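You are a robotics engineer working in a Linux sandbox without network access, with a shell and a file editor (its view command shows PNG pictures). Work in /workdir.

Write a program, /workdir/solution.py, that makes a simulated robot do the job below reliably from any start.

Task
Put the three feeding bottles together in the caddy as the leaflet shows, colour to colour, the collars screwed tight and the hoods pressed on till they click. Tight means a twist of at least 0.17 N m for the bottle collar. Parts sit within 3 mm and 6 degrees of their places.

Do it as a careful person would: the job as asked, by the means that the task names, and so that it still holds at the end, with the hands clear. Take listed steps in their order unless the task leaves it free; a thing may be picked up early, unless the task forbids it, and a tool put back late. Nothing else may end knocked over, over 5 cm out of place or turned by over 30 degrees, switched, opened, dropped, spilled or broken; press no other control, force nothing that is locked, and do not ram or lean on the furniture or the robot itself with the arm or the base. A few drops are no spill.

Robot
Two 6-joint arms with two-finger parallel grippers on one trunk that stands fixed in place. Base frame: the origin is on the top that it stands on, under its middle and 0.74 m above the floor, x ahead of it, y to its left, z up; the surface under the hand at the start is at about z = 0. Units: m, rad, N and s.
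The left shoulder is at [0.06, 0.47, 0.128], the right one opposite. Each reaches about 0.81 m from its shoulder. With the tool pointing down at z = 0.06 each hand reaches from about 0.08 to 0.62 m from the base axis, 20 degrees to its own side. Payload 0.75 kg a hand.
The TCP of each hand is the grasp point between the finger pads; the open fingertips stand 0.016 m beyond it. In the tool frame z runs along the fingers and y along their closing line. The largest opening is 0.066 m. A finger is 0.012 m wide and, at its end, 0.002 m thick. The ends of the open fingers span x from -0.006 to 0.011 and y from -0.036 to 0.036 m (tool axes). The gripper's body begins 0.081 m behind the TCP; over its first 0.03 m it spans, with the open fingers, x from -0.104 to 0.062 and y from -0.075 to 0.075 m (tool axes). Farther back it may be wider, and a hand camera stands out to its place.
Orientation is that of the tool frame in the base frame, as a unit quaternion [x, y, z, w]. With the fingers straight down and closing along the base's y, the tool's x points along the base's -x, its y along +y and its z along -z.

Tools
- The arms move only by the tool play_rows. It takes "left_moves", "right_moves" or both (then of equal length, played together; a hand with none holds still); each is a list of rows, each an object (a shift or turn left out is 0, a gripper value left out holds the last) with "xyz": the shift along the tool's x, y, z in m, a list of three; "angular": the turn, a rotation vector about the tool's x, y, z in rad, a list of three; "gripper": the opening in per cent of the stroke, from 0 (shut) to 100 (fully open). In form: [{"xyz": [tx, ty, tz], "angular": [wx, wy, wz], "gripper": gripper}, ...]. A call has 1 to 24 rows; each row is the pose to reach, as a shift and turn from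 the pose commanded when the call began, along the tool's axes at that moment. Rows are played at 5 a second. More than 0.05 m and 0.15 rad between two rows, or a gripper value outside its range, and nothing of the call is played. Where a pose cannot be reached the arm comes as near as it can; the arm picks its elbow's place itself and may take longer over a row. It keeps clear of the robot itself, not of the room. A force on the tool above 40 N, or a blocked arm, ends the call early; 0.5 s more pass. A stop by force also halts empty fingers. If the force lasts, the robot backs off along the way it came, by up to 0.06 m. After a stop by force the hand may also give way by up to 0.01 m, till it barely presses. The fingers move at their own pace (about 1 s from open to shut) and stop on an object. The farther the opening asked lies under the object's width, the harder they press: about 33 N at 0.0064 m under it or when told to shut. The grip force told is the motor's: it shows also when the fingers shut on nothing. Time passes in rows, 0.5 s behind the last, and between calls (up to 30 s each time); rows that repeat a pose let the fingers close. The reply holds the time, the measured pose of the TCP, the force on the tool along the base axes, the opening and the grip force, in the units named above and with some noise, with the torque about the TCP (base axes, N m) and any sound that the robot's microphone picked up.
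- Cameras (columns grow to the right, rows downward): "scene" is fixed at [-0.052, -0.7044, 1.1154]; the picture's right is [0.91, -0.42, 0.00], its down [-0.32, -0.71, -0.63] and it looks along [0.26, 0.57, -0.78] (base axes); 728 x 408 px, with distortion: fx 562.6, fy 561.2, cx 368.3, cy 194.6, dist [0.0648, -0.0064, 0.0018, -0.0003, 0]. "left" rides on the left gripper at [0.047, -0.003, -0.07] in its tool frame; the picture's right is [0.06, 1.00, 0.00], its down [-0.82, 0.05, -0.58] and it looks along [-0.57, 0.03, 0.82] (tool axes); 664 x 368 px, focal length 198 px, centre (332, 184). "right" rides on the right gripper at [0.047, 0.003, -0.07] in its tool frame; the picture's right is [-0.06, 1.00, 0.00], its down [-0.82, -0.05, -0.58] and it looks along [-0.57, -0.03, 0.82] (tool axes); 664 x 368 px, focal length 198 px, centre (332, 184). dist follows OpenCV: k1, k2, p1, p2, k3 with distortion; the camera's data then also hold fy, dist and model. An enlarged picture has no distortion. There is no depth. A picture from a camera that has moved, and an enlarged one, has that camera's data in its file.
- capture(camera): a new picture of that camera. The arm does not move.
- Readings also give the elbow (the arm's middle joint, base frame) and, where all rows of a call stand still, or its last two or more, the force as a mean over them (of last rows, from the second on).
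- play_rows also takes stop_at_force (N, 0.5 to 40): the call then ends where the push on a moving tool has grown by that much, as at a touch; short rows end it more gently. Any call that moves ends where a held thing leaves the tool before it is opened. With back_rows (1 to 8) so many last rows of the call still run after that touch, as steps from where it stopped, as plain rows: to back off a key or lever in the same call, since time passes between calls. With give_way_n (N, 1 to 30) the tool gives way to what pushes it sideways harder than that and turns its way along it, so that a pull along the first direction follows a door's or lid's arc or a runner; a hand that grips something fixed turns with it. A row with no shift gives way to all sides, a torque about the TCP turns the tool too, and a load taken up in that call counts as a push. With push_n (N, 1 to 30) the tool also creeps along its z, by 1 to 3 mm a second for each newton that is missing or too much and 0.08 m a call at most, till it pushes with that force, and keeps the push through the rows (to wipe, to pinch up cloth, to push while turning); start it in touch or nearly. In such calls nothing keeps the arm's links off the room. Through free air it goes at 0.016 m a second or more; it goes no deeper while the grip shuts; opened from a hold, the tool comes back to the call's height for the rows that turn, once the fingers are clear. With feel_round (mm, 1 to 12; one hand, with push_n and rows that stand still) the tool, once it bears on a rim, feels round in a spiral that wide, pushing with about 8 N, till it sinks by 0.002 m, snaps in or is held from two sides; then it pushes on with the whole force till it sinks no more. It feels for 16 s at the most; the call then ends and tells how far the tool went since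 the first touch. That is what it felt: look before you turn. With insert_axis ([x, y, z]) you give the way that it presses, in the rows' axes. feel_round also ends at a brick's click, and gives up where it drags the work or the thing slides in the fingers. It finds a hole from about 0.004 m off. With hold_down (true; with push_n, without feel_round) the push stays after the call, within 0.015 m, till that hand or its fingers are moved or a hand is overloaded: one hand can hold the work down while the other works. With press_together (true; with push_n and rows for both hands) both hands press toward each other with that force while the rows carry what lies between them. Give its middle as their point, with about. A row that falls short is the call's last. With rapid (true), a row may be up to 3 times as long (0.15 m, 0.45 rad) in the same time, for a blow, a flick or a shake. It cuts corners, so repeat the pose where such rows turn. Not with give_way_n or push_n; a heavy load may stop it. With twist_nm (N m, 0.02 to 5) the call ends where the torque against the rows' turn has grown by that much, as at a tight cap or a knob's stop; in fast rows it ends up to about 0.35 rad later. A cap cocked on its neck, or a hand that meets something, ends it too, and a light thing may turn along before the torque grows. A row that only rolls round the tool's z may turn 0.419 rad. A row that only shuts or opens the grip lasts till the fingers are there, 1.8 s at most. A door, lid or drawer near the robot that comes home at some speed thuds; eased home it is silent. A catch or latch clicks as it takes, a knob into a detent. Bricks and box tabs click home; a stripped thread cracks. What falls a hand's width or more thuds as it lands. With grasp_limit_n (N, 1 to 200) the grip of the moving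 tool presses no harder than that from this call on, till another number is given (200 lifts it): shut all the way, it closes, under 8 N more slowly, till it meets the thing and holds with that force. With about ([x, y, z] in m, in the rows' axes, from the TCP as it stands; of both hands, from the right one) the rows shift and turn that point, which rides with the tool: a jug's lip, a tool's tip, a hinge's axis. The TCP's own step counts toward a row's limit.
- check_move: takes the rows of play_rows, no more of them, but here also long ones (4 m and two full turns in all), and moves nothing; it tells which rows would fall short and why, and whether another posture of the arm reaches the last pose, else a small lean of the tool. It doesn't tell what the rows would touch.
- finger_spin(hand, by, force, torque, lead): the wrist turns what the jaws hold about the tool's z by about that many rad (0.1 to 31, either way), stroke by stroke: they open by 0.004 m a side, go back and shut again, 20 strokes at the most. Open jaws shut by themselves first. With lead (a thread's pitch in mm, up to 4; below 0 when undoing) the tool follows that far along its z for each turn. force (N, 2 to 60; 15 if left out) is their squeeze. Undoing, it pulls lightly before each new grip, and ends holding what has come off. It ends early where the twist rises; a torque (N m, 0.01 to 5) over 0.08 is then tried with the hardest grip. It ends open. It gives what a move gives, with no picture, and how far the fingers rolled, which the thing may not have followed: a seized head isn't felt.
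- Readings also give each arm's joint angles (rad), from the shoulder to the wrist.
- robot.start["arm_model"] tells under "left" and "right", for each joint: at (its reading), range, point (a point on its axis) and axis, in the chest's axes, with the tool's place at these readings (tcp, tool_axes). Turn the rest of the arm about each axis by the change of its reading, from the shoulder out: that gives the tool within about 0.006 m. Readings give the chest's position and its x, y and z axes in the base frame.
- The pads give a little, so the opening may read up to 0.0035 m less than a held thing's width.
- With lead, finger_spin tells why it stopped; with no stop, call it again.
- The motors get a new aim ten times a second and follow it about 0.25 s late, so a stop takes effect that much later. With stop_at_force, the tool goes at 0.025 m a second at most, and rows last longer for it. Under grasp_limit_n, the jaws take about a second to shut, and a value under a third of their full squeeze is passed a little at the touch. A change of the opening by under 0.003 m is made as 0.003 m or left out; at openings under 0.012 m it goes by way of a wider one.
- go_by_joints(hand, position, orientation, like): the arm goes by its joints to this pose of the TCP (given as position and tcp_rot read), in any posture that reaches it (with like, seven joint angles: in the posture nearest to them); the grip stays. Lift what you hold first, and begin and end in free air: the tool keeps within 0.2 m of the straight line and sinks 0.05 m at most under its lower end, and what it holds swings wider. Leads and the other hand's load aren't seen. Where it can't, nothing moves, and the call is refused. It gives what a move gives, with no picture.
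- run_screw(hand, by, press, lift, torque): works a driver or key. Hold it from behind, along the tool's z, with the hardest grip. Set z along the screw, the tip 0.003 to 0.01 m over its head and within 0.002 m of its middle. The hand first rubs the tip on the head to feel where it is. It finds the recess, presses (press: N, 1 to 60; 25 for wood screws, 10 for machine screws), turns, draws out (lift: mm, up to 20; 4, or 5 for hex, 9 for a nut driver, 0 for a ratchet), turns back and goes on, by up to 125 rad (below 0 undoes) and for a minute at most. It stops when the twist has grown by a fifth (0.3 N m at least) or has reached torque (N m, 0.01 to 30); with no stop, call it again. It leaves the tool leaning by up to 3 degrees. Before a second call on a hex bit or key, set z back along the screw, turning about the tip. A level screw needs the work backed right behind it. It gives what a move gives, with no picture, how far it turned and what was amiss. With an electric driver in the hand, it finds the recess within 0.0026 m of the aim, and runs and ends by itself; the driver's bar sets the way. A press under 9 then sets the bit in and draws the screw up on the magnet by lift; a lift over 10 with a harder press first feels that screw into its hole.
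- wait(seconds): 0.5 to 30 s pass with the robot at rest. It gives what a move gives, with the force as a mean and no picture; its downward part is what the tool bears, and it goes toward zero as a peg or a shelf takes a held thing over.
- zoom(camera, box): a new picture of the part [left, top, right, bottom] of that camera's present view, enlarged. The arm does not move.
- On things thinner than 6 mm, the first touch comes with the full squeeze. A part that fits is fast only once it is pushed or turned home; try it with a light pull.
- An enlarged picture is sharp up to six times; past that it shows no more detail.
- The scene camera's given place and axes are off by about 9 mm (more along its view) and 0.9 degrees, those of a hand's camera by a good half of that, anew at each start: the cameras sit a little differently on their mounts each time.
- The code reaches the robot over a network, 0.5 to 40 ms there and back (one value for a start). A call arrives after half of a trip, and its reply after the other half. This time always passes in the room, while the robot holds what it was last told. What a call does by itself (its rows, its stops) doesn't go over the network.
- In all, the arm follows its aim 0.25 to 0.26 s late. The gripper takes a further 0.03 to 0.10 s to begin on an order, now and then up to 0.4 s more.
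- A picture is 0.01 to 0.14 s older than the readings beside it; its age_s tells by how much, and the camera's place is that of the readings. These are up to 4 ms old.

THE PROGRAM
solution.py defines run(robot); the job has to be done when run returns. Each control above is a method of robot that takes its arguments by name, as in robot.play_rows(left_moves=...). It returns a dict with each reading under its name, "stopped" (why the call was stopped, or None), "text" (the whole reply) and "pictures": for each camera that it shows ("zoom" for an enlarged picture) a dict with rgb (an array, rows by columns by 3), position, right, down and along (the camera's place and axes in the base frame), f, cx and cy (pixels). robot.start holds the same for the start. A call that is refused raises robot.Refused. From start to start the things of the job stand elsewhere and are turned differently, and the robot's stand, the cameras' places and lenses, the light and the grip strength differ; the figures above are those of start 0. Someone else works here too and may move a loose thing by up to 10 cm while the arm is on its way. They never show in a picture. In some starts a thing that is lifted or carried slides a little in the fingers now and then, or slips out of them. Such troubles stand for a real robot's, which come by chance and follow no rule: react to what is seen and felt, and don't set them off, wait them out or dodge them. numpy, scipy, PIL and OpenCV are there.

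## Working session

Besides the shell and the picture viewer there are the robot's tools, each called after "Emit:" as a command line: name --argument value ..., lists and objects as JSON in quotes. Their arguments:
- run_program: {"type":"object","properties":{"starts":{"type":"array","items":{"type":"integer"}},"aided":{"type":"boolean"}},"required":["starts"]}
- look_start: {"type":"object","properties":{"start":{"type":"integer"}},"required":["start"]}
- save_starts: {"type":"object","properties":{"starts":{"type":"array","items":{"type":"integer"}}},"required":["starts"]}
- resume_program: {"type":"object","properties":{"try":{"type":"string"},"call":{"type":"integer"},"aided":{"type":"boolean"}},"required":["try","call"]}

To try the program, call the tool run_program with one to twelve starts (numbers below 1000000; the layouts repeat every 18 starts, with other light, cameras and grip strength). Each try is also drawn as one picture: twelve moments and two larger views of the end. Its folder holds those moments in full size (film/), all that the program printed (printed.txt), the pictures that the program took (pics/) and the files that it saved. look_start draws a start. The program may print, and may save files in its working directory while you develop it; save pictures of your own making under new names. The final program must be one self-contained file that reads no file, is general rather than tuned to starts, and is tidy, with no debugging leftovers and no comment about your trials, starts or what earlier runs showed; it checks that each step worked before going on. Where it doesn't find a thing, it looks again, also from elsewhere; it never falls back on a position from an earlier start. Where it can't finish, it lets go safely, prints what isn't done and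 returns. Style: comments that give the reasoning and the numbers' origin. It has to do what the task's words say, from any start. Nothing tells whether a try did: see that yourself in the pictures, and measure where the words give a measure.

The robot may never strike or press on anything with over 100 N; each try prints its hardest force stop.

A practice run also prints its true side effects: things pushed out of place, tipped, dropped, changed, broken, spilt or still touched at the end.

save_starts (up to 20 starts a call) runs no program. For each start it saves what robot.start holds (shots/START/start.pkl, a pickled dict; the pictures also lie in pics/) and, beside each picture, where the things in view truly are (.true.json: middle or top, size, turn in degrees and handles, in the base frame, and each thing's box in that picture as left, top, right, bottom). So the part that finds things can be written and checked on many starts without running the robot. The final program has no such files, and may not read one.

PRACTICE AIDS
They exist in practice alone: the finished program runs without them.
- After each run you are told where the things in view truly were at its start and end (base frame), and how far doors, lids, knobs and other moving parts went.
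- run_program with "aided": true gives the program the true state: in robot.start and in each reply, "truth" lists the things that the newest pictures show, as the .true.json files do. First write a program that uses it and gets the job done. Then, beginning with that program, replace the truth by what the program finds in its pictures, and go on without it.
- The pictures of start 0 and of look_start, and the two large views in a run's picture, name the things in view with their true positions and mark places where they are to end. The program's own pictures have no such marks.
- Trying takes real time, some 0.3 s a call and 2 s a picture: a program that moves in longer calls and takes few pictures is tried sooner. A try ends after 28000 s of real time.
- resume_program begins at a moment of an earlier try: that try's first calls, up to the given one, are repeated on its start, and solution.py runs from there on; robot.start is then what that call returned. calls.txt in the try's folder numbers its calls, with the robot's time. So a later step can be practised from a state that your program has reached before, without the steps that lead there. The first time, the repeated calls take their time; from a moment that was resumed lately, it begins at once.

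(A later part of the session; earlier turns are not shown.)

```bash
cd /workdir; cat src/c_world.py src/d_room.py
```

```text
# ---------------------------------------------------------------------------------------
# What is where. One Kalman filter holds the arms' joint offsets, the cameras' mounting
# errors and the places of all things, so that every picture improves all of them.
# ---------------------------------------------------------------------------------------
FIRST_STATE = {'left': 0, 'right': 12, 'scene': 24}
JITTER = slice(30, 36)        # what is left of one picture's error of pose
JITTER_SPREAD = np.r_[[7e-4] * 3, [2e-3] * 3]


def loose_spread(picture, thing):
    """For an upright thing whose place is left to the picture alone."""
    return np.r_[[.08 * np.linalg.norm(thing.foot - picture.eye)] * 3, [1e-4] * 4]


class World:
    def __init__(self, robot, arms):
        self.robot, self.arms = robot, arms
        self.things = []      # all but the held ones, in the order of their x, y in the state
        # Sized after the errors told for the readings and for the cameras.
        arm = [.02, .02, .02, .04, .04, .06] + [.004] * 3 + [.008] * 3
        spread = np.r_[arm, arm, [.008] * 3, [.012] * 3, JITTER_SPREAD]
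        self.state, self.covariance = np.zeros(36), np.diag(spread ** 2)
        self.leaflet = None   # x, y, yaw and width of its front foot
        self.mounts = {}
        for hand, arm in arms.items():
            tcp, axes = arm.pose()
            eye, view = self.told_pose(robot.start['pictures'][hand])
            self.mounts[hand] = (eye - tcp) @ axes, axes.T @ view

    @staticmethod
    def told_pose(shot):
        return (np.array(shot['position']),
                Rotation.from_matrix(np.c_[shot['right'], shot['down'], shot['along']]).as_matrix())

    def camera(self, name, shot, state):
        """The camera's true place and axes by the state, and how they (shift, turn) change
        with it."""
        eye, view = self.told_pose(shot)
        first, slopes = FIRST_STATE[name], np.zeros((6, len(state)))
        if name == 'scene':
            axes, errors = np.eye(3), state[first:first + 6]
            slopes[:, first:first + 6] = np.eye(6)
        else:
            place, turn = self.mounts[name]
            read = joints_for(name, eye - view @ turn.T @ place, view @ turn.T)
            tcp, axes, hinges, pivots = chain(name, read + state[first:first + 6])
            eye, view, errors = tcp + axes @ place, axes @ turn, state[first + 6:first + 12]
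            slopes[:, first:first + 6] = np.c_[np.cross(hinges, eye - pivots), hinges].T
            slopes[:, first + 6:first + 12] = np.kron(np.eye(2), axes)
        slopes[:, JITTER] = np.eye(6)
        jitter = state[JITTER]
        return (eye + axes @ errors[:3] + jitter[:3],
                turned(axes @ errors[3:] + jitter[3:]) @ view, slopes)

    def tool_in(self, picture, hand):
        """The TCP and the tool's axes that go with the pose of that hand's picture."""
        errors = self.state[FIRST_STATE[hand] + 6:FIRST_STATE[hand] + 12]
        place, turn = self.mounts[hand]
        axes = picture.axes @ (turned(errors[3:]) @ turn).T
        return picture.eye - axes @ (place + errors[:3]), axes

    def slot(self, thing):
        first = 36 + 2 * self.things.index(thing)
        return np.array([first, first + 1])

    def add(self, thing, spread):
        self.things.append(thing)
        self.state = np.r_[self.state, thing.foot[:2]]
        self.covariance = np.pad(self.covariance, (0, 2))
        self.loosen([thing], spread)

    def remove(self, thing):
        kept = np.delete(np.arange(len(self.state)), self.slot(thing))
        self.state, self.covariance = self.state[kept], self.covariance[np.ix_(kept, kept)]
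        self.things.remove(thing)

    def loosen(self, things, spread):
        """Allows that the things have shifted together by about that much."""
        for slots in np.array([self.slot(thing) for thing in things]).T:
            self.covariance[np.ix_(slots, slots)] += spread ** 2

    def expect(self, name, shot, things, state):
        """The things' feet in the camera's axes, and how these change with the state."""
        eye, view, slopes = self.camera(name, shot, state)
        feet, rows = [], []
        for thing in things:
            slot = self.slot(thing)
            line = np.r_[state[slot], thing.foot[2]] - eye
            row = np.cross(line, slopes[3:].T).T - slopes[:3]
            row[[0, 1], slot] += 1
            feet.append(line @ view)
            rows.append(view.T @ row)
        return np.concatenate(feet), np.vstack(rows)

    def correct(self, name, shot, picture, fits, may_shift):
        """Takes in the fitted things. One that disagrees with the rest has been shifted, if
        may_shift, or else is left out. Returns the things that agreed."""
        things, freed = list(fits), []
        while things:
            seen = np.concatenate([(fits[t].foot - picture.eye) @ picture.axes for t in things])
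            noise = np.zeros((len(seen), len(seen)))
            for i, thing in enumerate(things):
                floor = np.hypot(2e-4, .2 * seen[3 * i + 2] / picture.focal)
                noise[3 * i:3 * i + 3, 3 * i:3 * i + 3] = (
                    picture.axes.T @ fits[thing].covariance[:3, :3] @ picture.axes
                    + floor ** 2 * np.eye(3))
            state = self.state
            for _ in range(3):
                expected, slopes = self.expect(name, shot, things, state)
                weight = np.linalg.inv(slopes @ self.covariance @ slopes.T + noise)
                pull = weight @ (seen - expected + slopes @ (state - self.state))
                state = self.state + self.covariance @ slopes.T @ pull
            blocks = [slice(i, i + 3) for i in range(0, len(seen), 3)]
            misfit = [pull[b] @ np.linalg.solve(weight[b, b], pull[b]) for b in blocks]
            worst = things[int(np.argmax(misfit))]
            if max(misfit) < 22:      # chi-square with three degrees: rarely passed by chance
                gain = self.covariance @ slopes.T
                shrunk = self.covariance - gain @ weight @ gain.T
                self.adopt(state, (shrunk + shrunk.T) / 2)
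                picture.eye, picture.axes, _ = self.camera(name, shot, state)
                break
            if may_shift and worst not in freed:
                freed.append(worst)
                self.loosen([worst], .004)
            else:
                things.remove(worst)
        return things

    def adopt(self, state, covariance):
        self.state, self.covariance = state, covariance
        for thing in self.things:
            thing.foot = np.r_[state[self.slot(thing)], thing.foot[2]]
        for hand, arm in self.arms.items():
            arm.offsets = state[FIRST_STATE[hand]:FIRST_STATE[hand] + 6]

    def others(self, *but):
        held = [arm.carried() for arm in self.arms.values() if arm.load]
        return [thing for thing in self.things if thing not in but] + held

    def see(self, name, shot, search=True):
        """Takes in a picture, and with search looks for new things in it too. The picture is
        returned, with the things that it confirms as .seen."""
        self.state[JITTER] = self.covariance[JITTER] = self.covariance[:, JITTER] = 0
        self.covariance[JITTER, JITTER] = np.diag(JITTER_SPREAD ** 2)
        if name != 'scene':       # the offsets change a little with the posture
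            joints = FIRST_STATE[name] + np.arange(6)
            self.covariance[joints, joints] += 3e-4 ** 2
        eye, view, slopes = self.camera(name, shot, self.state)
        picture = Picture(shot, eye, view)
        if np.trace((slopes @ self.covariance @ slopes.T)[3:, 3:]) > .012 ** 2:
            # While the camera's pose is vague, only things that are one of a kind can be
            # told apart. They set it right for the rest.
            single = [t for t in self.things if t.kind not in ('vent', 'teat')]
            fits = self.follow(name, shot, picture, single)
            self.correct(name, shot, picture, {t: f for t, f in fits.items() if sound(f)}, False)
        fits = self.follow(name, shot, picture, self.things)
        good = {t: f for t, f in fits.items() if sound(f) and (t.ring or picture.looks_right(f))}
        picture.seen = self.correct(name, shot, picture, good, True)
        for thing, fit in fits.items():
            if thing in picture.seen:
                thing.trust = min(thing.trust + 1, 3)
            elif fit.shown > .6 and fit.support < .4:
                thing.trust -= 2
        if search:
            self.discover(name, shot, picture)
        for thing in list(self.things):
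            if thing.trust < 0 and not thing.ring and not thing.stack:
                self.remove(thing)
        return picture

    def follow(self, name, shot, picture, things):
        """Fits each known thing in view, looking as widely as its place is in doubt."""
        fits = {}
        for thing in things:
            pixel, depth = picture.project(thing.middle())
            if picture.holds(pixel, -15) and depth > .03:
                rows = self.expect(name, shot, [thing], self.state)[1]
                doubt = np.sqrt(np.trace((rows @ self.covariance @ rows.T)[:2, :2]))
                window = np.clip(3 * doubt * picture.focal / depth, 4, 45)
                others = self.others(thing)
                shift = picture.slide([thing], others, window)
                fits[thing] = picture.fit(thing, others, loose_spread(picture, thing), shift=shift)
        return fits

    def discover(self, name, shot, picture):
        """Tries the profiles on each patch of tint that no known thing accounts for."""
        found = {}
        for colour in TINTS:
            patch = (picture.tint == TINT_NUMBER[colour]).astype(np.uint8)
            count, labels, stats, middles = cv2.connectedComponentsWithStats(patch)
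            for label in np.nonzero(stats[:, 4] >= 25)[0][1:]:
                spot = picture.ground(middles[label], .03)
                scale = picture.focal / picture.project(spot)[1]
                if not (on_the_top(spot) and 8e-5 < stats[label, 4] / scale ** 2 < .02):
                    continue
                if self.leaflet is not None and leaflet_distance(self.leaflet, picture.ground(
                        middles[label], .075)) < -.01:
                    continue
                left, top, width, height = stats[label, :4]
                pixels = np.argwhere(labels[top:top + height, left:left + width] == label)
                pixels = pixels[::1 + len(pixels) // 300, ::-1] + [left, top]
                known = np.zeros(len(pixels), bool)
                for thing in self.others():
                    if thing not in self.things or thing.colour == colour and (
                            thing in picture.seen or thing.ring):
                        known |= thing.blocks(picture.eye, picture.rays(pixels))
                if known.mean() < .7:
                    found.update(self.identify(picture, colour, pixels[~known]))
        agreed = self.correct(name, shot, picture, found, False)
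        for thing in found:
            near = [t for t in self.things if t is not thing and not t.ring
                    and np.linalg.norm(t.foot - thing.foot) < .035]
            if thing not in agreed or any(t in picture.seen or t.stack for t in near):
                self.remove(thing)
                continue
            for stale in near:
                stale.trust = -1
            thing.trust = 1
            picture.seen.append(thing)

    def identify(self, picture, colour, pixels):
        """Adds the upright thing that fits these pixels best, if one fits well."""
        others = [t for t in self.others() if t in picture.seen or t.ring or t not in self.things]
        best, best_score = None, .68
        for kind in KINDS[colour]:
            height = PROFILE[kind][:, 1].mean()
            guess = Thing(kind, colour, picture.ground(pixels.mean(0), height) - UP * height)
            shift = picture.slide([guess], others, max(4, np.ptp(pixels, axis=0).max() / 2))
            middle = picture.ground(picture.project(guess.middle())[0] + shift, height)
            guess = guess.moved(middle - UP * height)
            fit = picture.fit(guess, others, loose_spread(picture, guess))
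            # A wrong profile fits only nearer or farther than the table is.
            score = fit.support - 2 * abs(fit.foot[2] / picture.eye[2])
            if (score > best_score and fit.shown > .6 and fit.count >= 12
                    and on_the_top(fit.foot) and picture.looks_right(fit)):
                best, best_score = fit, score
        if best is None:
            return {}
        thing = Thing(best.kind, colour, best.foot * [1, 1, 0])
        self.add(thing, .05)
        return {thing: best}


def sound(fit):
    """Whether enough of the outline was found to go by."""
    return fit.support > .65 and fit.count >= 10 and fit.shown > .2


# ---------------------------------------------------------------------------------------
# Keeping clear. The arm is a cloud of balls; all else is an upright post, but the leaflet.
# ---------------------------------------------------------------------------------------
CRUISE = .225       # at this height of the TCP, any held part passes over all that stands
LOOK_RISE = .07     # from this far over a grip, the part is in view and clear of the fingers
# The leaflet is a card on an easel. Length and slope were measured in pictures.
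LEAFLET_LENGTH, LEAFLET_SLOPE = .304, np.array([np.cos(1.065), np.sin(1.065)])
# Posts (x, y, radius, top) of the robot itself: the head's mast, the arms' feet and turrets.
OWN_POSTS = [(0, 0, .045, .4)] + [(*shoulder[:2], radius, top) for shoulder in SHOULDER.values()
                                  for radius, top in ((.1, .04), (.065, .17))]


def grid(*values):
    return np.stack(np.meshgrid(*values, indexing='ij'), -1).reshape(-1, len(values))


def gripper_skin():
    """Points on the open fingers and on the body, in the tool's frame: the told outline,
    with the taper of the fingers as the cameras show it."""
    fingers = []
    for z in np.linspace(.016, -.075, 8):
        back, front, outer = [np.interp(z, [-.065, -.035, .016], sizes) for sizes in (
            (-.035, -.02, -.006), (.035, .03, .011), (.06, .053, .036))]
        fingers.append(grid(np.linspace(back, front, 3), [-outer, -.033, .033, outer], [z]))
    rail = grid(np.linspace(-.035, .035, 4), np.linspace(-.075, .075, 8), [-.081, -.115])
    box = grid(np.linspace(-.104, .062, 9), np.linspace(-.04, .04, 5), [-.081, -.145])
    camera = grid([.04, .062], [-.025, 0, .025], [-.06])
    return np.vstack(fingers), np.vstack([rail, box, camera])


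FINGER_SKIN, BODY_SKIN = gripper_skin()


def find_leaflet(pictures):
    """x, y, yaw and width of the leaflet's front foot: where white paper of that size
    stands out best against what lies round it."""
    along, up = np.linspace(-.45, .45, 8), np.linspace(.05, .95, 6)
    # Each probe: place across and up the card, and the way from there to the inside.
    probes = np.array([(u, v, 0, 1 - 2 * v) for u in along for v in (0, 1)]
                      + [(u, v, -2 * u, 0) for u in (-.5, .5) for v in up]).T

    def best(guesses, margin):
        x, y, yaw, width = guesses.T[..., None]
        sides, score = [], 0
        for step in (margin, -margin):
            across = probes[0] * width + probes[2] * step
            back, z = np.outer(LEAFLET_SLOPE, probes[1] * LEAFLET_LENGTH + probes[3] * step)
            sides.append(np.stack([x + back * np.cos(yaw) - across * np.sin(yaw),
                                   y + back * np.sin(yaw) + across * np.cos(yaw), z + 0 * x], -1))
        for picture in pictures:
            pixels = picture.project(np.array(sides))[0]
            inner, outer = picture.at(picture.grey, pixels)
            clear = (picture.holds(pixels, 2) & ~picture.at(picture.dark, pixels)).all(0)
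            score = score + (np.clip(inner - outer, -20, 50) * clear).sum(1)
        return guesses[np.argmax(score)]

    rough = best(grid(np.arange(.42, .74, .01), np.arange(-.4, .5, .02), [-.07, 0, .07], [.36]), .01)
    steps = np.arange(-2, 3)
    return best(rough + grid(steps * .005, steps * .01, steps * .025, steps * .015), .005)


def leaflet_distance(leaflet, points):
    """How far points are from the card and from the space behind it."""
    x, y, yaw, width = leaflet
    back, across, z = ((points - [x, y, 0]) @ about_z(yaw)).T
    return np.max([z * LEAFLET_SLOPE[0] - back * LEAFLET_SLOPE[1], np.abs(across) - width / 2,
                   z - LEAFLET_LENGTH * LEAFLET_SLOPE[1]], 0)


def within_limits(q):
    """Off the joints' stops, and off the two postures in which the arm cannot be steered:
    the elbow stretched, and the wrist in line with the forearm."""
    return (q is not None and q[1] < 1.17 and .52 < q[2] < 3 and abs(q[3]) < 1.4
            and .25 < q[4] < 2.1 and abs(q[5]) < 2.85)


def raised(hand, stance, height):
    """The stance at that height, drawn in as far as the arm needs to reach it."""
    stance = np.r_[stance[:2], height, stance[3:]]
    while stance[0] > .45 and not within_limits(stance_joints(hand, stance)):
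        stance[0] -= .005
    return stance


class Room:
    """What an arm has to keep clear of just now, leaving out the things it is to touch."""

    def __init__(self, world, *but):
        self.leaflet = world.leaflet
        self.posts = np.array(OWN_POSTS + [(*t.foot[:2], t.radius, t.foot[2] + t.height)
                                           for t in world.things if t not in but])

    def distance(self, points):
        """How far each point is from the nearest post or from the leaflet."""
        beside = np.linalg.norm(points[:, None, :2] - self.posts[:, :2], axis=2) - self.posts[:, 2]
        above = points[:, 2:] - self.posts[:, 3]
        posts = np.where((beside > 0) & (above > 0), np.hypot(beside, above),
                         np.maximum(beside, above))
        return np.minimum(posts.min(1), leaflet_distance(self.leaflet, points) - .005)

    def clearance(self, hand, stance, gap, load=None):
        """The least distance from the arm and its load to anything; -1 out of reach."""
        q = stance_joints(hand, stance)
        if not within_limits(q):
            return -1.
        tcp, axes, _, (shoulder, _, elbow, wrist, _, _) = chain(hand, q)
        skin = [BODY_SKIN, FINGER_SKIN - np.sign(FINGER_SKIN) * [0, (FULL_GAP - gap) / 2, 0]]
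        if load:
            angles, heights = grid(np.arange(10) * np.pi / 5, [0, load.height]).T
            rims = np.c_[load.radius * np.cos(angles), load.radius * np.sin(angles), heights]
            skin.append(load.foot + rims @ load.frame.T)
        links = np.vstack([np.linspace(shoulder, elbow, 7)[3:], np.linspace(elbow, wrist, 7)])
        return min(self.distance(tcp + np.vstack(skin) @ axes.T).min(),
                   self.distance(links).min() - .042)

    def along(self, hand, stances, gap, load=None):
        """The least clearance on the way through the stances."""
        return min(self.clearance(hand, stance, gap, load)
                   for start, goal in zip(stances, stances[1:])
                   for stance in np.linspace(start, goal, 12))

    def approach(self, hand, stance_for, gap, load):
        """The best yaw for coming straight down to stance_for(yaw), as (cost, stance).
        A wrist turned aside costs little, and less than 15 mm of room costs much."""
        best = np.inf, None
        for yaw in sorted(np.arange(-13, 14) * .2, key=abs):
            stance = stance_for(yaw)
            cost = .15 * yaw ** 2 + .6 * abs(yaw * stance[4])
            if cost > best[0] or not within_limits(stance_joints(hand, stance)):
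                continue
            low = [stance + [0, 0, rise, 0, 0] for rise in (0, LOOK_RISE / 2, LOOK_RISE)]
            high = raised(hand, stance, CRUISE)
            room = min([self.clearance(hand, s, gap) for s in low]
                       + [self.clearance(hand, s, gap, load) for s in ((low[2] + high) / 2, high)])
            cost += (max(.015 - room, 0) / .005) ** 2
            if room > 0 and cost < best[0]:
                best = cost, stance
        return best
```

```bash
cd /workdir; cat src/e_job.py
```

```text
# ---------------------------------------------------------------------------------------
# The job. Heights are those of a part's foot, and follow from the parts' profiles.
# ---------------------------------------------------------------------------------------
ORDER = ('bottle', 'vent', 'teat', 'collar', 'hood')      # the leaflet's steps
# width: of the part where it is held. tips: how high over its foot the fingers end, to stay
# off the table and off the bottle's neck. force: the squeeze, light for the soft parts.
# rim: where the foot meets what it goes into or over. loose: where it is let go.
# seat: where it stands then.
Handling = namedtuple('Handling', 'width tips force rim loose seat')
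HANDLING = {'bottle': Handling(.052, .059, 200, .0337, .006, .005),
            'vent': Handling(.037, .018, 200, .117, .102, .097),
            'teat': Handling(.028, .008, 4, .128, .128, .124),
            'collar': Handling(.052, .005, 200, .127, .109, .109),
            'hood': Handling(.051, .007, 10, .131, .122, .12)}
COLLAR_HOME, PITCH = .105, .003      # screwed home, the collar is 1.4 turns lower
STROKE = 3.6                         # rad: one turn of the wrist, well within its range
TIGHT = .25                          # N m: the 0.17 asked for, and the wrist's own friction
HOVER = .008                         # over the rim, while a part is being lined up
# The parts fit with a little over a millimetre to spare, which sets the size of a nudge.
NUDGES = np.array([(0, 0, 0), (0, 0, 0), (1, 0, 0), (-1, 0, 0), (0, 1, 0), (0, -1, 0)]) * .0012
LEANS = (.25, .12, .37, 0., .5, .6, -.15, -.3)      # of the fingers, the best first
# Views (x, y, z, heading, lean) from which the left hand sees its half of the table.
VIEWS = ((.17, .22, .30, 0, .1), (.33, .22, .30, 0, .3), (.43, .27, .29, -.3, .35))
SIDE = {'left': 1, 'right': -1}
TRIES = 7                            # at one step of one bottle


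def parked(hand):
    return np.array([.3, .3 * SIDE[hand], .27, 0, 0])


def opening(part):
    return min(2 * part.radius + .016, FULL_GAP)


def as_held(part, lean):
    """An upright part in the frame of a tool that holds it with that lean."""
    axes = tool_axes(0, lean).T
    return part.moved(axes @ -UP * (HANDLING[part.kind].tips + .016 / np.cos(lean)), axes)


def holding(hand, load, foot, yaw):
    """The stance in which the load stands upright with its foot at that place."""
    lean, tcp = np.arctan2(-load.frame[0, 2], -load.frame[2, 2]), foot
    for _ in range(3):
        tcp = foot - stance_pose(hand, stance_at(hand, tcp, yaw, lean))[1] @ load.foot
    return stance_at(hand, tcp, yaw, lean)


def over(thing, height):
    return np.r_[thing.foot[:2], height]


def steps_done(ring):
    return sum(part.fast for part in ring.stack)


class Job:
    def __init__(self, robot):
        self.robot = robot
        self.arms = {hand: Arm(robot, hand) for hand in HANDS}
        self.world = World(robot, self.arms)
        self.surveys = 0

    # ----- Looking -----

    def look(self, arm, search=True):
        shot = self.robot.capture(camera=arm.hand)['pictures'][arm.hand]
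        picture = self.world.see(arm.hand, shot, search)
        if arm.load:
            self.follow_load(arm, picture)
        return picture

    def look_from_afar(self):
        """The scene camera's view of the table, enlarged, which takes out its distortion."""
        shot = self.robot.start['pictures']['scene']
        corners = grid([.05, .7], [-.6, .65], [0])
        pixels = Picture(shot, *World.told_pose(shot)).project(corners)[0]
        box = np.clip([pixels.min(0), pixels.max(0)], 0, shot['rgb'].shape[1::-1])
        reply = self.robot.zoom(camera='scene', box=box.astype(int).ravel().tolist())
        return self.world.see('scene', reply['pictures']['zoom'])

    def survey(self):
        """Looks over the whole table with each hand in turn, and then from afar. Each
        further survey is made from other places."""
        shift, pictures = (0, .06, -.06, .14)[self.surveys % 4], []
        self.surveys += 1
        for hand, arm in self.arms.items():
            self.park_other(arm)
            self.rise(arm)
            arm.glide(stance_at(hand, np.array([.27, SIDE[hand] * (.2 + shift), .28]), 0, 0),
                      gap=FULL_GAP)
            # Turning on the spot shows where the camera sits beside the tool's axis.
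            for angle in (-1.9, 3.8, -1.9):
                arm.roll(angle, rest=2)
                pictures.append(self.look(arm))
            for x, y, z, heading, lean in VIEWS:
                place = np.array([x - min(abs(shift), .04), SIDE[hand] * (y + shift), z])
                view = stance_at(hand, place, 0, lean)
                view[3] = SIDE[hand] * heading - view[1]
                arm.glide(view, rest=2)
                pictures.append(self.look(arm))
            arm.glide(parked(hand), rest=2)
            pictures.append(self.look(arm))
        self.world.leaflet = find_leaflet(pictures + [self.look_from_afar()])

    def loose(self, kind, colour=None):
        return [t for t in self.world.things
                if t.kind == kind and not t.ring and colour in (None, t.colour)]

    def measure_load(self, arm, picture, guess, spread):
        """Fits the load, and notes its pose and its edges as the camera sees them."""
        closing = arm.pose()[1][:, 1]
        level = np.c_[np.cross(closing, UP), closing, UP]
        alike = [t for t in self.world.things if t.colour == guess.colour]
        fit = picture.fit(guess, alike, spread, level, picture.slide([guess], alike, 20), held=True)
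        if not sound(fit):
            raise Snag('the %s does not show in the fingers' % guess)
        _, _, pixels, across, _, _ = picture.trace(fit, alike)
        offset, found, _ = picture.edges(fit.colour, pixels, across, 2)
        edge = pixels + offset[:, None] * across
        arm.sighting = fit.within(picture.eye, picture.axes), edge[found], across[found]

    def follow_load(self, arm, picture):
        """Sets picture.load. The load is measured anew only if its edges have moved."""
        if arm.sighting is None:
            # Just gripped, it still stands upright on the table.
            guess = arm.carried()
            self.measure_load(arm, picture, guess.moved(over(guess, 0)),
                              [.003, .003, .001] + [1e-4] * 3 + [.05])
        else:
            load, edge, across = arm.sighting
            if picture.drift(load.colour, edge, across, self.world.things) > 1.4:
                squash = .05 if load.kind in ('teat', 'hood') else .005
                self.measure_load(arm, picture, load.out_of(picture.eye, picture.axes),
                                  [.005, .001, .005, .005, .02, 1e-4, squash])
        picture.load = arm.sighting[0].out_of(picture.eye, picture.axes)
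        arm.load = picture.load.within(*self.world.tool_in(picture, arm.hand))

    # ----- Moving about -----

    def rise(self, arm, rest=0):
        """Goes straight up out of whatever is round the hand, to cruising height."""
        stance = arm.stance()
        if stance[2] < CRUISE - .01:
            route = [raised(arm.hand, stance, CRUISE)]
            if route[0][0] < stance[0] - .004 and stance[2] + LOOK_RISE < CRUISE:
                route.insert(0, raised(arm.hand, stance, stance[2] + LOOK_RISE))
            arm.glide(*route, rest=rest)

    def park_other(self, arm):
        for other in self.arms.values():
            if other is not arm and abs(other.stance()[1] - parked(other.hand)[1]) > .1:
                self.rise(other)
                other.glide(parked(other.hand))

    def travel(self, arm, goal, gap=None):
        """Crosses to high over the goal: directly, or else drawn in to pass the leaflet."""
        self.park_other(arm)
        self.rise(arm)
        start, end = arm.stance(), raised(arm.hand, goal, CRUISE)
        routes = [[start, end]] + [
            [start] + [np.r_[radius, s[1], CRUISE + .02, s[3:]] for s in (start, end)] + [end]
            for radius in (.45, .33)]
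        room = Room(self.world)
        route = max(routes, key=lambda r: min(room.along(arm.hand, r, FULL_GAP, arm.load), .012))
        arm.glide(*route[1:], rest=2, gap=gap)

    # ----- Planning -----

    def way_to(self, hand, load, foot, *but):
        """(cost, stance) of the best way to bring the load to, or take it from, that place."""
        return Room(self.world, *but).approach(
            hand, lambda yaw: holding(hand, load, foot, yaw), opening(load), load)

    def way_into(self, hand, load, ring):
        return self.way_to(hand, load, over(ring, HANDLING[load.kind].loose), ring, *ring.stack)

    def plan(self, part, destination):
        """(cost, hand, stance) of the best grip on the part. destination(hand, load) tells
        what it costs to set the part down from such a grip."""
        best = np.inf, None, None
        for hand in HANDS:
            for lean in LEANS:
                # A slight lean lets the camera see under the load.
                cost, load = 12 * (lean - LEANS[0]) ** 2, as_held(part, lean)
                if cost < best[0]:
                    taking, stance = self.way_to(hand, load, part.foot, part)
                    cost += taking + 8 * max(stance[0] - .5, 0) if stance is not None else np.inf
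                if cost < best[0]:
                    cost += destination(hand, load)[0]
                if cost < best[0]:
                    best = cost, hand, stance
        return best

    def free_spot(self, hands, *but):
        """A place on the table with room round it, in easy reach of these hands."""
        spots = grid(np.arange(.14, .56, .015), np.arange(-.5, .5, .015), [0])
        score = np.minimum(Room(self.world, *but).distance(spots), .1)
        for ring in self.loose('ring'):     # the caddy's plate stands out beyond its rings
            score = np.minimum(score, np.linalg.norm(spots - ring.foot, axis=1) - .065)
        for hand in hands:
            radius = np.linalg.norm(spots[:, :2] - SHOULDER[hand][:2], axis=1)
            score -= .5 * np.maximum(np.abs(radius - .42) - .12, 0) + .01 * radius
        return spots[np.argmax(score)]

    # ----- Taking and setting down -----

    def take(self, arm, part, stance):
        """Looks at the part from high and from near, grips it, and sees that it is held."""
        rule, planned = HANDLING[part.kind], part.foot.copy()
        load = as_held(part, stance[4])
        self.travel(arm, stance, FULL_GAP)
        for near in (False, True):
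            if near:
                arm.glide(stance + [0, 0, LOOK_RISE, 0, 0], rest=2, gap=opening(part))
            picture = self.look(arm)
            there = part in picture.seen or picture.covers(part, self.world.others(part))
            if near and not there and part in self.world.things:
                self.world.remove(part)
            if part not in self.world.things or np.linalg.norm(part.foot - planned) > .012:
                raise Snag('the %s is not where it stood' % part)
            stance = holding(arm.hand, load, part.foot, stance[3])
            ends = [stance, stance + [0, 0, LOOK_RISE, 0, 0]]
            if Room(self.world, part).along(arm.hand, ends, opening(part)) < -.002:
                raise Snag('something is in the way to the %s' % part)
        self.world.remove(part)
        try:
            arm.settle(stance, tolerance=.002)
            arm.grip(0, rule.force)
            if not .65 * rule.width < arm.gap < rule.width + .003:
                raise Snag('the fingers did not get the %s' % part)
            tcp, axes = arm.pose()
            foot = (part.foot - tcp) @ axes * [1, 0, 1]
            squash = np.diag([1, min((arm.gap + .002) / rule.width, 1), 1])
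            arm.load, arm.sighting = part.moved(foot, squash @ axes.T), None
            self.look(arm, False)
        except Snag:
            arm.load = None
            arm.grip(opening(part))
            raise

    def let_go(self, arm, height):
        """Opens the fingers; the load then stands upright with its foot at that height."""
        part = arm.load.moved(over(arm.carried(), height), np.eye(3))
        arm.grip(opening(part))
        arm.load, part.trust = None, 1
        self.world.add(part, .003)
        return part

    def set_down(self, arm, spot):
        """Stands the load on the table."""
        stance = self.way_to(arm.hand, arm.load, spot)[1]
        if stance is None:
            raise Snag('there is no room to set the %s down' % arm.load)
        self.travel(arm, stance)
        self.look(arm)
        if Room(self.world).distance(spot[None])[0] < arm.load.radius + .005:
            raise Snag('the place for the %s is taken' % arm.load)
        arm.glide(holding(arm.hand, arm.load, spot + UP * .03, stance[3]), rest=2)
        self.look(arm)
        arm.glide(holding(arm.hand, arm.load, spot - UP * .001, stance[3]), pace=.012)
        self.let_go(arm, 0)
        self.rise(arm)

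    # ----- Putting together -----

    def line_up(self, arm, base, height, nudge):
        """Inches the load till a swing of the shoulder alone lowers it onto base at that
        height. All other joints then rest in their friction, which holds them truer than any
        command does. Returns that swing, the foot's travel per rad of it, and what was seen."""
        seen = []
        for attempt in range(5):
            picture = self.look(arm, False)
            foot, seen = picture.load.foot, seen + picture.seen
            _, _, hinges, pivots = chain(arm.hand, arm.reading + arm.offsets)
            slopes = np.cross(hinges[:3], foot - pivots[:3]).T
            change = np.linalg.solve(slopes, over(base, height) + nudge - foot)
            aside = np.linalg.norm(slopes[:2, ::2] @ change[::2])
            if aside < .0012 + 2e-4 * attempt or attempt == 4:
                return change[1], slopes[:, 1], seen
            sink = change[1] - HOVER / np.linalg.norm(slopes[:, 1])
            arm.inch(np.array([change[0], sink if abs(sink) > .007 else 0, change[2], 0, 0, 0]))

    def put(self, arm, ring):
        """Lowers the load into or over what the ring holds; where it is held up, lifts it
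        and lines it up anew."""
        kind, base = arm.load.kind, (ring.stack or [ring])[-1]
        if kind == 'collar':
            base = ring.stack[1]      # the vent marks the neck better than the teat does
        rule, stance = HANDLING[kind], self.way_into(arm.hand, arm.load, ring)[1]
        if stance is None:
            raise Snag('there is no way to the %s' % ring)
        self.travel(arm, stance)
        in_view = self.look(arm).seen
        # A hood that is held up tips in the fingers, and its round outline does not show it.
        for nudge in NUDGES[:2 if kind == 'hood' else None]:
            if ring not in self.world.things:
                raise Snag('the %s is not where it stood' % ring)
            arm.glide(holding(arm.hand, arm.load, over(base, rule.rim + HOVER), stance[3]),
                      pace=.02, rest=1, ease=True)
            if kind == 'hood':
                arm.grip(0)           # round the teat, the hood keeps its shape in a hard grip
            swing, way, seen = self.line_up(arm, base, rule.rim, nudge)
            if not {ring, *ring.stack} & {*in_view, *seen}:
                self.world.loosen([ring] + ring.stack, .02)
                raise Snag('the %s is not where it stood' % ring)
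            depth, start = min(.006, rule.rim - rule.loose), arm.carried().foot[2]
            swing += depth / np.linalg.norm(way)
            arm.heard = ''
            arm.inch(np.array([0, swing, 0, 0, 0, 0]))
            if arm.carried().foot[2] > start + way[2] * swing + .0035:
                continue
            if rule.rim - depth > rule.loose + .001:
                foot = over(arm.carried(), rule.loose - .001)
                arm.glide(holding(arm.hand, arm.load, foot, stance[3]), pace=.006)
            if arm.carried().foot[2] < rule.loose + .004:
                break
        else:
            raise Snag('the %s does not go in' % arm.load)
        # From here on the part belongs to the bottle, and is not lifted off again.
        try:
            if kind == 'hood':
                self.press(arm)
        finally:
            part = self.let_go(arm, rule.seat)
            part.ring = ring
            ring.stack.append(part)
            part.fast = kind == 'bottle' or kind == 'hood' and 'snap' in arm.heard
        self.leave(arm, ring)

    def leave(self, arm, ring):
        """Rises off the bottle and looks at its top part. A vent or teat that shows in the
        bottle's middle is in its seat; a part that does not show at all has fallen off."""
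        self.world.loosen([t for t in self.world.things if t.ring or t.kind == 'ring'], .001)
        self.world.loosen(ring.stack, .001)
        self.rise(arm, 2)
        picture, part = self.look(arm, False), ring.stack[-1]
        if part.fast:
            return
        if part in picture.seen:
            aside = np.linalg.norm((part.foot - ring.stack[-2].foot)[:2])
            part.fast = part.kind in ('vent', 'teat') and aside < .0025
        elif not picture.covers(part, self.world.others(part)):
            self.world.remove(ring.stack.pop())
            raise Snag('the %s has come off its bottle' % part)

    def press(self, arm):
        """Pushes the held hood down, harder step by step, till it clicks."""
        stance = arm.stance()
        for push in (15, 22, 27, 32):
            if 'snap' not in arm.heard:
                arm.lean_on(stance, push)
        arm.lean_on(arm.stance(), 0)

    def screw(self, arm, collar, grip):
        """Screws the collar down till the twist stays high. Pressed into its ring, the bottle
        holds by friction up to about 0.3 N m and then turns along, which spares the thread."""
        twists = [0, 0, 0]
        for stroke in range(6):
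            height = max(HANDLING['collar'].seat - collar.turn * PITCH / (2 * np.pi), COLLAR_HOME)
            collar.foot[2] = height
            arm.settle(holding(arm.hand, grip, collar.foot, STROKE / 2), tolerance=.0015)
            arm.grip(0)
            if abs(arm.gap - HANDLING['collar'].width) > .005:
                raise Snag('the fingers did not get the %s' % collar)
            arm.lean_on(arm.stance(), 23 if collar.turn < 4 * np.pi else 28)
            for _ in range(3):
                if min(twists[-3:]) < TIGHT:
                    arm.roll(STROKE / 3, .3)
                    collar.turn += STROKE / 3
                    twists.append(abs(arm.moment[2]))
            arm.lean_on(arm.stance(), 0)
            arm.grip(FULL_GAP)
            if min(twists[-3:]) >= TIGHT:
                collar.fast, collar.foot[2] = True, COLLAR_HOME
                return
            arm.roll(-STROKE)

    def secure(self, ring, attempt):
        """Takes hold of the top part in its place, from straight above. That alone squares
        up a vent or teat; a collar is then screwed tight, and a hood pressed on."""
        part, rule = ring.stack[-1], HANDLING[ring.stack[-1].kind]
        arm = min(self.arms.values(), key=lambda a: np.linalg.norm(SHOULDER[a.hand] - ring.foot))
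        grip, yaw = as_held(part, 0), STROKE / 2 if part.kind == 'collar' else attempt % 2 * 1.5
        self.travel(arm, holding(arm.hand, grip, part.foot, yaw), FULL_GAP)
        self.look(arm)
        try:
            if part.kind == 'collar':
                self.screw(arm, part, grip)
            else:
                foot = over(ring.stack[-2], rule.seat + .001)
                arm.settle(holding(arm.hand, grip, foot, yaw), tolerance=.0015)
                arm.grip(0, 200 if part.kind == 'hood' else rule.force)
            if part.kind == 'hood':
                arm.heard = ''
                self.press(arm)
                part.fast = 'snap' in arm.heard
        finally:
            if arm.gap < FULL_GAP - .002:
                arm.grip(FULL_GAP)
        self.world.loosen([part], .001 if part.fast else .003)
        self.leave(arm, ring)
        if not part.fast:
            raise Snag('the %s is not fast yet' % part)

    def pairs(self, kind, rings):
        """Which part goes to which ring: by colour, or else in their order from the side."""
        if kind in ('vent', 'teat'):
            parts = sorted(self.loose(kind), key=lambda t: -t.trust)[:len(rings)]
            return list(zip(*[sorted(things, key=lambda t: t.foot[1]) for things in (parts, rings)]))
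        return [(max(self.loose(kind, ring.colour), key=lambda t: t.trust), ring)
                for ring in rings if self.loose(kind, ring.colour)]

    def add_part(self, part, ring, cost, hand, stance):
        """Brings the part to its ring or, if that is awkward, to where either hand can take
        it on from."""
        if cost > 6:
            spot = self.free_spot(HANDS, part)
            relay = self.plan(part, lambda hand, load: self.way_to(hand, load, spot, part))
            if relay[0] < cost - 3:
                self.take(self.arms[relay[1]], part, relay[2])
                return self.set_down(self.arms[relay[1]], spot)
        if stance is None:
            self.world.remove(part)
            raise Snag('the %s is out of reach' % part)
        self.take(self.arms[hand], part, stance)
        self.put(self.arms[hand], ring)

    def recover(self):
        """Gets both hands empty and up again, and looks at what is under them."""
        for arm in self.arms.values():
            if arm.load:
                arm.note(self.robot.wait(seconds=1.5))      # fingers that lost it shut meanwhile
                if arm.gap < .5 * HANDLING[arm.load.kind].width:
                    arm.load = None
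            if arm.load:
                self.rise(arm)
                self.set_down(arm, self.free_spot([arm.hand]))
            elif arm.stance()[2] < CRUISE - .01:
                self.rise(arm, 2)
                self.look(arm)

    def advance(self, tries):
        """Does the next thing that is to be done, the leaflet's earliest step first. tries
        counts the goes at each step of each colour. Returns False when nothing is left."""
        rings = {ring.colour: ring for ring in sorted(self.loose('ring'), key=steps_done)}
        steps = {colour: steps_done(rings[colour]) if colour in rings else 0 for colour in COLOURS}
        steps = {c: step for c, step in steps.items() if step < len(ORDER) and tries[c, step] < TRIES}
        if not steps:
            return False
        step = min(steps.values())
        due = [colour for colour in steps if steps[colour] == step]
        rings = [rings[colour] for colour in due if colour in rings]
        loose = [ring for ring in rings if len(ring.stack) > step]
        pairs = self.pairs(ORDER[step], rings)
        if loose:
            tries[loose[0].colour, step] += 1
            self.secure(loose[0], tries[loose[0].colour, step])
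        elif pairs:
            plans = [(part, ring, *self.plan(part, lambda hand, load: self.way_into(hand, load, ring)))
                     for part, ring in pairs]
            best = min(plans, key=lambda plan: plan[2])
            tries[best[1].colour, step] += 1
            self.add_part(*best)
        else:
            tries.update((colour, step) for colour in due)
            self.survey()
        return True

    def assemble(self):
        tries, going, mishaps = Counter(), True, 0
        while going and mishaps < 60:
            try:
                if self.world.leaflet is None:
                    self.survey()
                self.recover()
                going = self.advance(tries)
            except (Snag, self.robot.Refused, np.linalg.LinAlgError) as mishap:
                print('trying again:', mishap)
                mishaps += 1
        for arm in self.arms.values():
            self.rise(arm)
            arm.glide(parked(arm.hand))
        for colour in COLOURS:
            done = max(map(steps_done, self.loose('ring', colour)), default=0)
            if done < len(ORDER):
                print('not done on the %s bottle: %s' % (colour, ', '.join(ORDER[done:])))


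def run(robot):
    Job(robot).assemble()
```

```bash
cd /workdir; ps aux | grep snap | head; ls -la runs/019_start*/snap.pkl runs/019_start*/states.pkl; cat dev/snap.py dev/state.py dev/vt.py dev/mk.sh dev/wrap.py dev/rec.py
```

```text
agent     4787  0.0  0.0   4320  2636 ?        S    15:35   0:00 grep snap
# Replays a run with its own code and stores, for every look, the state before it (for offline vision tests).
exec(open('dev/replay.py').read())
def snap(d):
    out=[]; states={}
    def hook(G):
        f=G['World'].see
        def see(s,name,shot,search=True):
            J=G['JOB']; fk=G['FAKE']; r=fk.L[fk.i][2]
            T=lambda t:None if t is None else (t.kind,t.colour,t.foot.copy(),t.frame.copy())
            pic=f(s,name,shot,search)
            arm=J.arms.get(name)
            out.append(dict(n=fk.i,name=name,file=shot['file'],shot={k:v for k,v in shot.items() if k!='rgb'},eye=pic.eye.copy(),axes=pic.axes.copy(),things=[T(t)+(t.ring is not None,t in pic.seen) for t in s.things],
               load=T(arm.carried()) if arm and arm.load else None,sighting=(T(arm.sighting[0]),)+tuple(arm.sighting[1:]) if arm and arm.load and arm.sighting else None,tool=arm.pose() if arm else None,gap=arm.gap if arm else None,truth=r.get('truth')))
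            return pic
        G['World'].see=see
        exec(open('/workdir/dev/state.py').read(),G); adv=G['Job'].advance
        def advance(s,*a): states[G['FAKE'].i]=G['dump_state'](s); return adv(s,*a)
        G['Job'].advance=advance
    replay(d,hook,int(os.environ.get('STOP',10**9)))
    pickle.dump(states,open(d+'/states.pkl','wb')); pickle.dump(out,open(d+'/snap.pkl','wb')); print(d,len(out))
for d in sys.argv[1:]: snap(d)

# ---- development: job state as plain data ----
def dump_state(J):
    W=J.world; T=W.things
    th=[dict(kind=t.kind,colour=t.colour,foot=t.foot.copy(),frame=t.frame.copy(),trust=t.trust,fast=t.fast,turn=t.turn,stack=[T.index(x) for x in t.stack],ring=T.index(t.ring) if t.ring else None) for t in T]
    return dict(things=th,state=W.state.copy(),cov=W.covariance.copy(),leaflet=W.leaflet,mounts=W.mounts,cmd={h:a.command for h,a in J.arms.items()},surveys=J.surveys)
def load_state(J,S):
    W=J.world; W.things=T=[Thing(t['kind'],t['colour'],t['foot'],t['frame']) for t in S['things']]
    for t,d in zip(T,S['things']): t.trust,t.fast,t.turn=d['trust'],d['fast'],d['turn']; t.stack=[T[i] for i in d['stack']]; t.ring=None if d['ring'] is None else T[d['ring']]
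    W.adopt(S['state'],S['cov']); W.leaflet=S['leaflet']; W.mounts=S['mounts']; J.surveys=S['surveys']
    for h,a in J.arms.items(): a.command=S['cmd'][h]
# helpers for offline vision tests on snapshots, with the current src
exec(open('dev/util.py').read())
exec(compile(''.join(open(f).read() for f in sorted(glob.glob('/workdir/src/[a-z]_*.py'))),'src','exec'))
def snaps(d): return pickle.load(open(d+'/snap.pkl','rb'))
def pic_of(s):
    shot=dict(s['shot'],rgb=np.ascontiguousarray(cv2.imread(s['file'])[...,::-1])); p=Picture(shot,s['eye'],s['axes']); p.rgb=shot['rgb']; return p
def things_of(s):
    out=[]
    for k,c,f,fr,ring,seen in s['things']:
        t=Thing(k,c,f,fr); t.ring=ring or None; t.was_seen=seen; out.append(t)
    return out
def draw(p,things,others=(),sc=3,box=None,gain=1.25):
    im=cv2.resize(np.clip(p.rgb[...,::-1]*gain,0,255).astype(np.uint8),None,fx=sc,fy=sc,interpolation=cv2.INTER_CUBIC)
    for t in things:
        _,_,px,ac,_,_=p.trace(t,[o for o in others if o is not t])
        if not len(px): continue
        off,found,black=p.edges(t.colour,px,ac,2)
        for a,n,o,f,b in zip(px,ac,off,found,black):
            cv2.circle(im,tuple(np.rint((a+.5)*sc-.5).astype(int).tolist()),1,(255,255,255) if f else (0,0,255),-1)
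            if f: cv2.circle(im,tuple(np.rint((a+n*o+.5)*sc-.5).astype(int).tolist()),1,(0,255,255),-1)
    if box is not None: im=im[max(box[1],0)*sc:box[3]*sc,max(box[0],0)*sc:box[2]*sc]
    return im
#!/bin/bash
cd /workdir; cat src/[a-z]_*.py dev/rec.py dev/wrap.py "$@" > solution.py; python -m py_compile solution.py && wc -l src/[a-z]_*.py | tail -1

# ---- development wrapper ----
def _f(v,k=1e3,n=1): return '['+' '.join(f'{x*k:.{n}f}' for x in np.ravel(v))+']'
def _true(rob,kind,near):
    best=None
    for t in getattr(rob,'last',{}).get('truth',[]) or []:
        k=t['name'].split()[-1]; cs=[np.array(t['centre'])]
        if k=='caddy':
            a=np.radians(t['yaw']); k='ring'; cs=[cs[0]+i*.095*np.array([np.cos(a),np.sin(a),0]) for i in(-1,0,1)]
        for c in cs:
            if k==kind:
                p=np.r_[c[:2],t['foot_top_z'][0]]; d=np.linalg.norm(p-near)
                if best is None or d<best[0]: best=(d,p,t)
    return best
def _wrap(cls,name,before=None,after=None):
    f=getattr(cls,name)
    def g(s,*a,**k):
        pre=before(s,*a,**k) if before else None
        try: r=f(s,*a,**k)
        except Snag as e:
            if not getattr(e,'said',0): say(f'#{s.robot.n} SNAG in {name}: {e}'); e.said=1
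            raise
        if after: after(s,r,pre,*a,**k)
        return r
    setattr(cls,name,g)
def _head(name):
    def b(s,*a,**k): say(f'#{s.robot.n} t={s.robot.clock} {name.upper()}',*[x.hand if isinstance(x,Arm) else f'{x}{_f(x.foot,1,3)}' if isinstance(x,Thing) else _f(x,1,2) if isinstance(x,np.ndarray) else x for x in a])
    return b
for _n in('take','put','set_down','secure','press','survey')+tuple(n for n in ('search','stand_up','check_seat') if hasattr(Job,n)): _wrap(Job,_n,_head(_n))
def _look(s,pic,pre,arm,*a,**k):
    o=f'  #{s.robot.n} look z={arm.pose()[0][2]:.3f} seen {len(pic.seen)}/{len(s.world.things)}'
    L=getattr(pic,'load',None)
    if L is not None:
        o+=f' gap {arm.gap:.4f} load {_f(arm.load.foot)} tilt {_f(L.frame[:2,2],57.3)} z={L.foot[2]*1e3:.1f}'
        t=_true(s.robot,L.kind,L.foot)
        ts=[x for x in s.world.things if x.ring or x.kind=='ring']; b=min(ts,key=lambda x:np.linalg.norm((x.foot-L.foot)*[1,1,.001])) if ts else None
        if b is not None and np.linalg.norm((b.foot-L.foot)[:2])<.02:
            b=(( b.ring or b).stack or [b])[-1]; o+=f' off {_f((L.foot-b.foot)[:2])} {b.kind} {"seen" if b in pic.seen else "unseen"}'
            tb=_true(s.robot,b.kind,b.foot)
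            if t and tb: o+=f' TRUE off {_f((t[1]-tb[1])[:2],n=0)}'
        if t: o+=f' TRUE z={t[1][2]*1e3:.0f} tilt {t[2]["tilt"]} err {_f(L.foot-t[1],n=0)}'
    else:
        tcp=arm.pose()[0]
        for x in s.world.things:
            if np.linalg.norm((x.foot-tcp)[:2])<.025:
                t=_true(s.robot,x.kind,x.foot); o+=f' | {x.kind}{"" if x in pic.seen else " UNSEEN"}'+(f' T{_f(t[1],n=0)} y{t[2]["yaw"]:.0f} t{t[2]["tilt"]} e{_f(x.foot-t[1],n=0)}' if t else '')
    say(o)
_wrap(Job,'look',None,_look)
def _inch(s,r,pre,change): say(f'  #{s.robot.n} inch {_f(change[:3])} got {_f(s.reading-pre,n=0)}'+(f' z={s.carried().foot[2]*1e3:.1f}' if s.load else ''))
_wrap(Arm,'inch',lambda s,*a:s.reading.copy(),_inch)
def _rep(name):
    def a(s,r,pre,*x,**k): L=s.robot.last; say(f'  #{s.robot.n} {name} {x[-1] if x and np.isscalar(x[-1]) else ""} p {_f(s.pose()[0])} gap {s.gap} F {L[s.hand+"_wrist_force"]} M {L[s.hand+"_moment"]}')
    return a
for _n in('grip','lean_on','roll'): _wrap(Arm,_n,None,_rep(_n))
def _lg(s,arm,*a): say(f'  #{s.robot.n} release at {_f(arm.carried().foot)}')
_wrap(Job,'let_go',_lg)
def _ml(s,r,pre,arm,pic,guess,sp): f=arm.sighting[0].out_of(pic.eye,pic.axes); say(f'  #{s.robot.n} MEASURE moved {_f(f.foot-guess.foot)} n={len(arm.sighting[1])} scale {np.linalg.svd(f.frame)[1].round(2)}')
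_wrap(Job,'measure_load',None,_ml)
def _lv(s,r,pre,arm,ring): p=ring.stack[-1]; say(f'  #{s.robot.n} leave {p} fast={p.fast} aside {_f((p.foot-([ring]+ring.stack)[-2].foot)[:2])} turn {p.turn:.1f}')
_wrap(Job,'leave',None,_lv); _wrap(Job,'recover'); _wrap(Job,'advance')
_wrap(Job,'__init__',lambda s,robot:setattr(robot,'_j',s),lambda s,r,p,robot:setattr(robot,'job',s))
_run=run
def run(robot):
    rec=Recorder(robot); t0=time.time()
    try: _run(rec)
    except BaseException: say(traceback.format_exc()); raise
    finally: say('END',rec.n,'calls',rec.clock,'s; real',round(time.time()-t0),'cpu',round(time.process_time()))

# ---- development recorder ----
import pickle, time, traceback
LOGF = open('log.txt', 'w')
def say(*a):
    print(*a, file=LOGF); LOGF.flush()
class Recorder:
    def __init__(s, robot):
        s.r = robot; s.Refused = robot.Refused; s.f = open('log.pkl', 'wb'); s.n = 0; s.truth = {}; s.clock = 0
        s.start = dict(robot.start)
        if 'left_position' not in s.start: s.start.update(robot.wait(seconds=.5))
        pickle.dump(('start', {}, s.start), s.f)
    def __getattr__(s, name):
        if name in ('job', 'known'): raise AttributeError(name)
        def call(**k):
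            s.n += 1
            try: r = getattr(s.r, name)(**k)
            except s.Refused as e:
                pickle.dump((name, k, str(e)), s.f); say(f'#{s.n} {name} REFUSED {e}'); raise
            o = dict(r); o['pictures'] = {c: {a: b for a, b in p.items() if a != 'rgb'} for c, p in r.get('pictures', {}).items()}
            pickle.dump((name, k, o), s.f); s.f.flush(); s.last = r; s.clock = r.get('clock', s.clock)
            s.watch(r)
            if r.get('stopped') or r.get('heard'): say(f'#{s.n} {name} t={s.clock} stopped={r.get("stopped")} heard={r.get("heard")}')
            return r
        return call
    def watch(s, r):
        # aided runs: report things that move by themselves, and slides in the fingers
        J = getattr(s, 'job', None); known = s.__dict__.setdefault('known', {})
        if J is None or not r.get('truth') or 'left_position' not in r: return
        hands = [(h, np.array(r[h + '_position']), Rotation.from_quat(r[h + '_tcp_rot']).as_matrix(), r[h + '_finger_gap']) for h in HANDS]
        for t in r['truth']:
            key = t['name'], tuple(t['size']); c = np.array(t['centre']); kind = t['name'].split()[-1]
            for h, p, R, gap in hands:
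                L = J.arms[h].load
                if L is not None and L.kind == kind and np.linalg.norm(c - p) < .05:
                    rel = (c - p) @ R; old = known.get(h)
                    if old is not None and (np.linalg.norm(rel - old[0]) > .0028 or abs(t['tilt'] - old[1]) > 3): say(f'#{s.n} WATCH in hand {kind} rel {(old[0]*1e3).round()} -> {(rel*1e3).round()} tilt {old[1]} -> {t["tilt"]} gap {gap} z {p[2]}')
                    known[h] = rel, t['tilt']
                elif L is None: known[h] = None
            if t['tilt'] > 20 and known.get(('t', kind, tuple(c.round(2)))) is None:
                known['t', kind, tuple(c.round(2))] = 1; say(f'#{s.n} WATCH tipped {t}')ls: cannot access 'runs/019_start*/snap.pkl': No such file or directory
ls: cannot access 'runs/019_start*/states.pkl': No such file or directory
```

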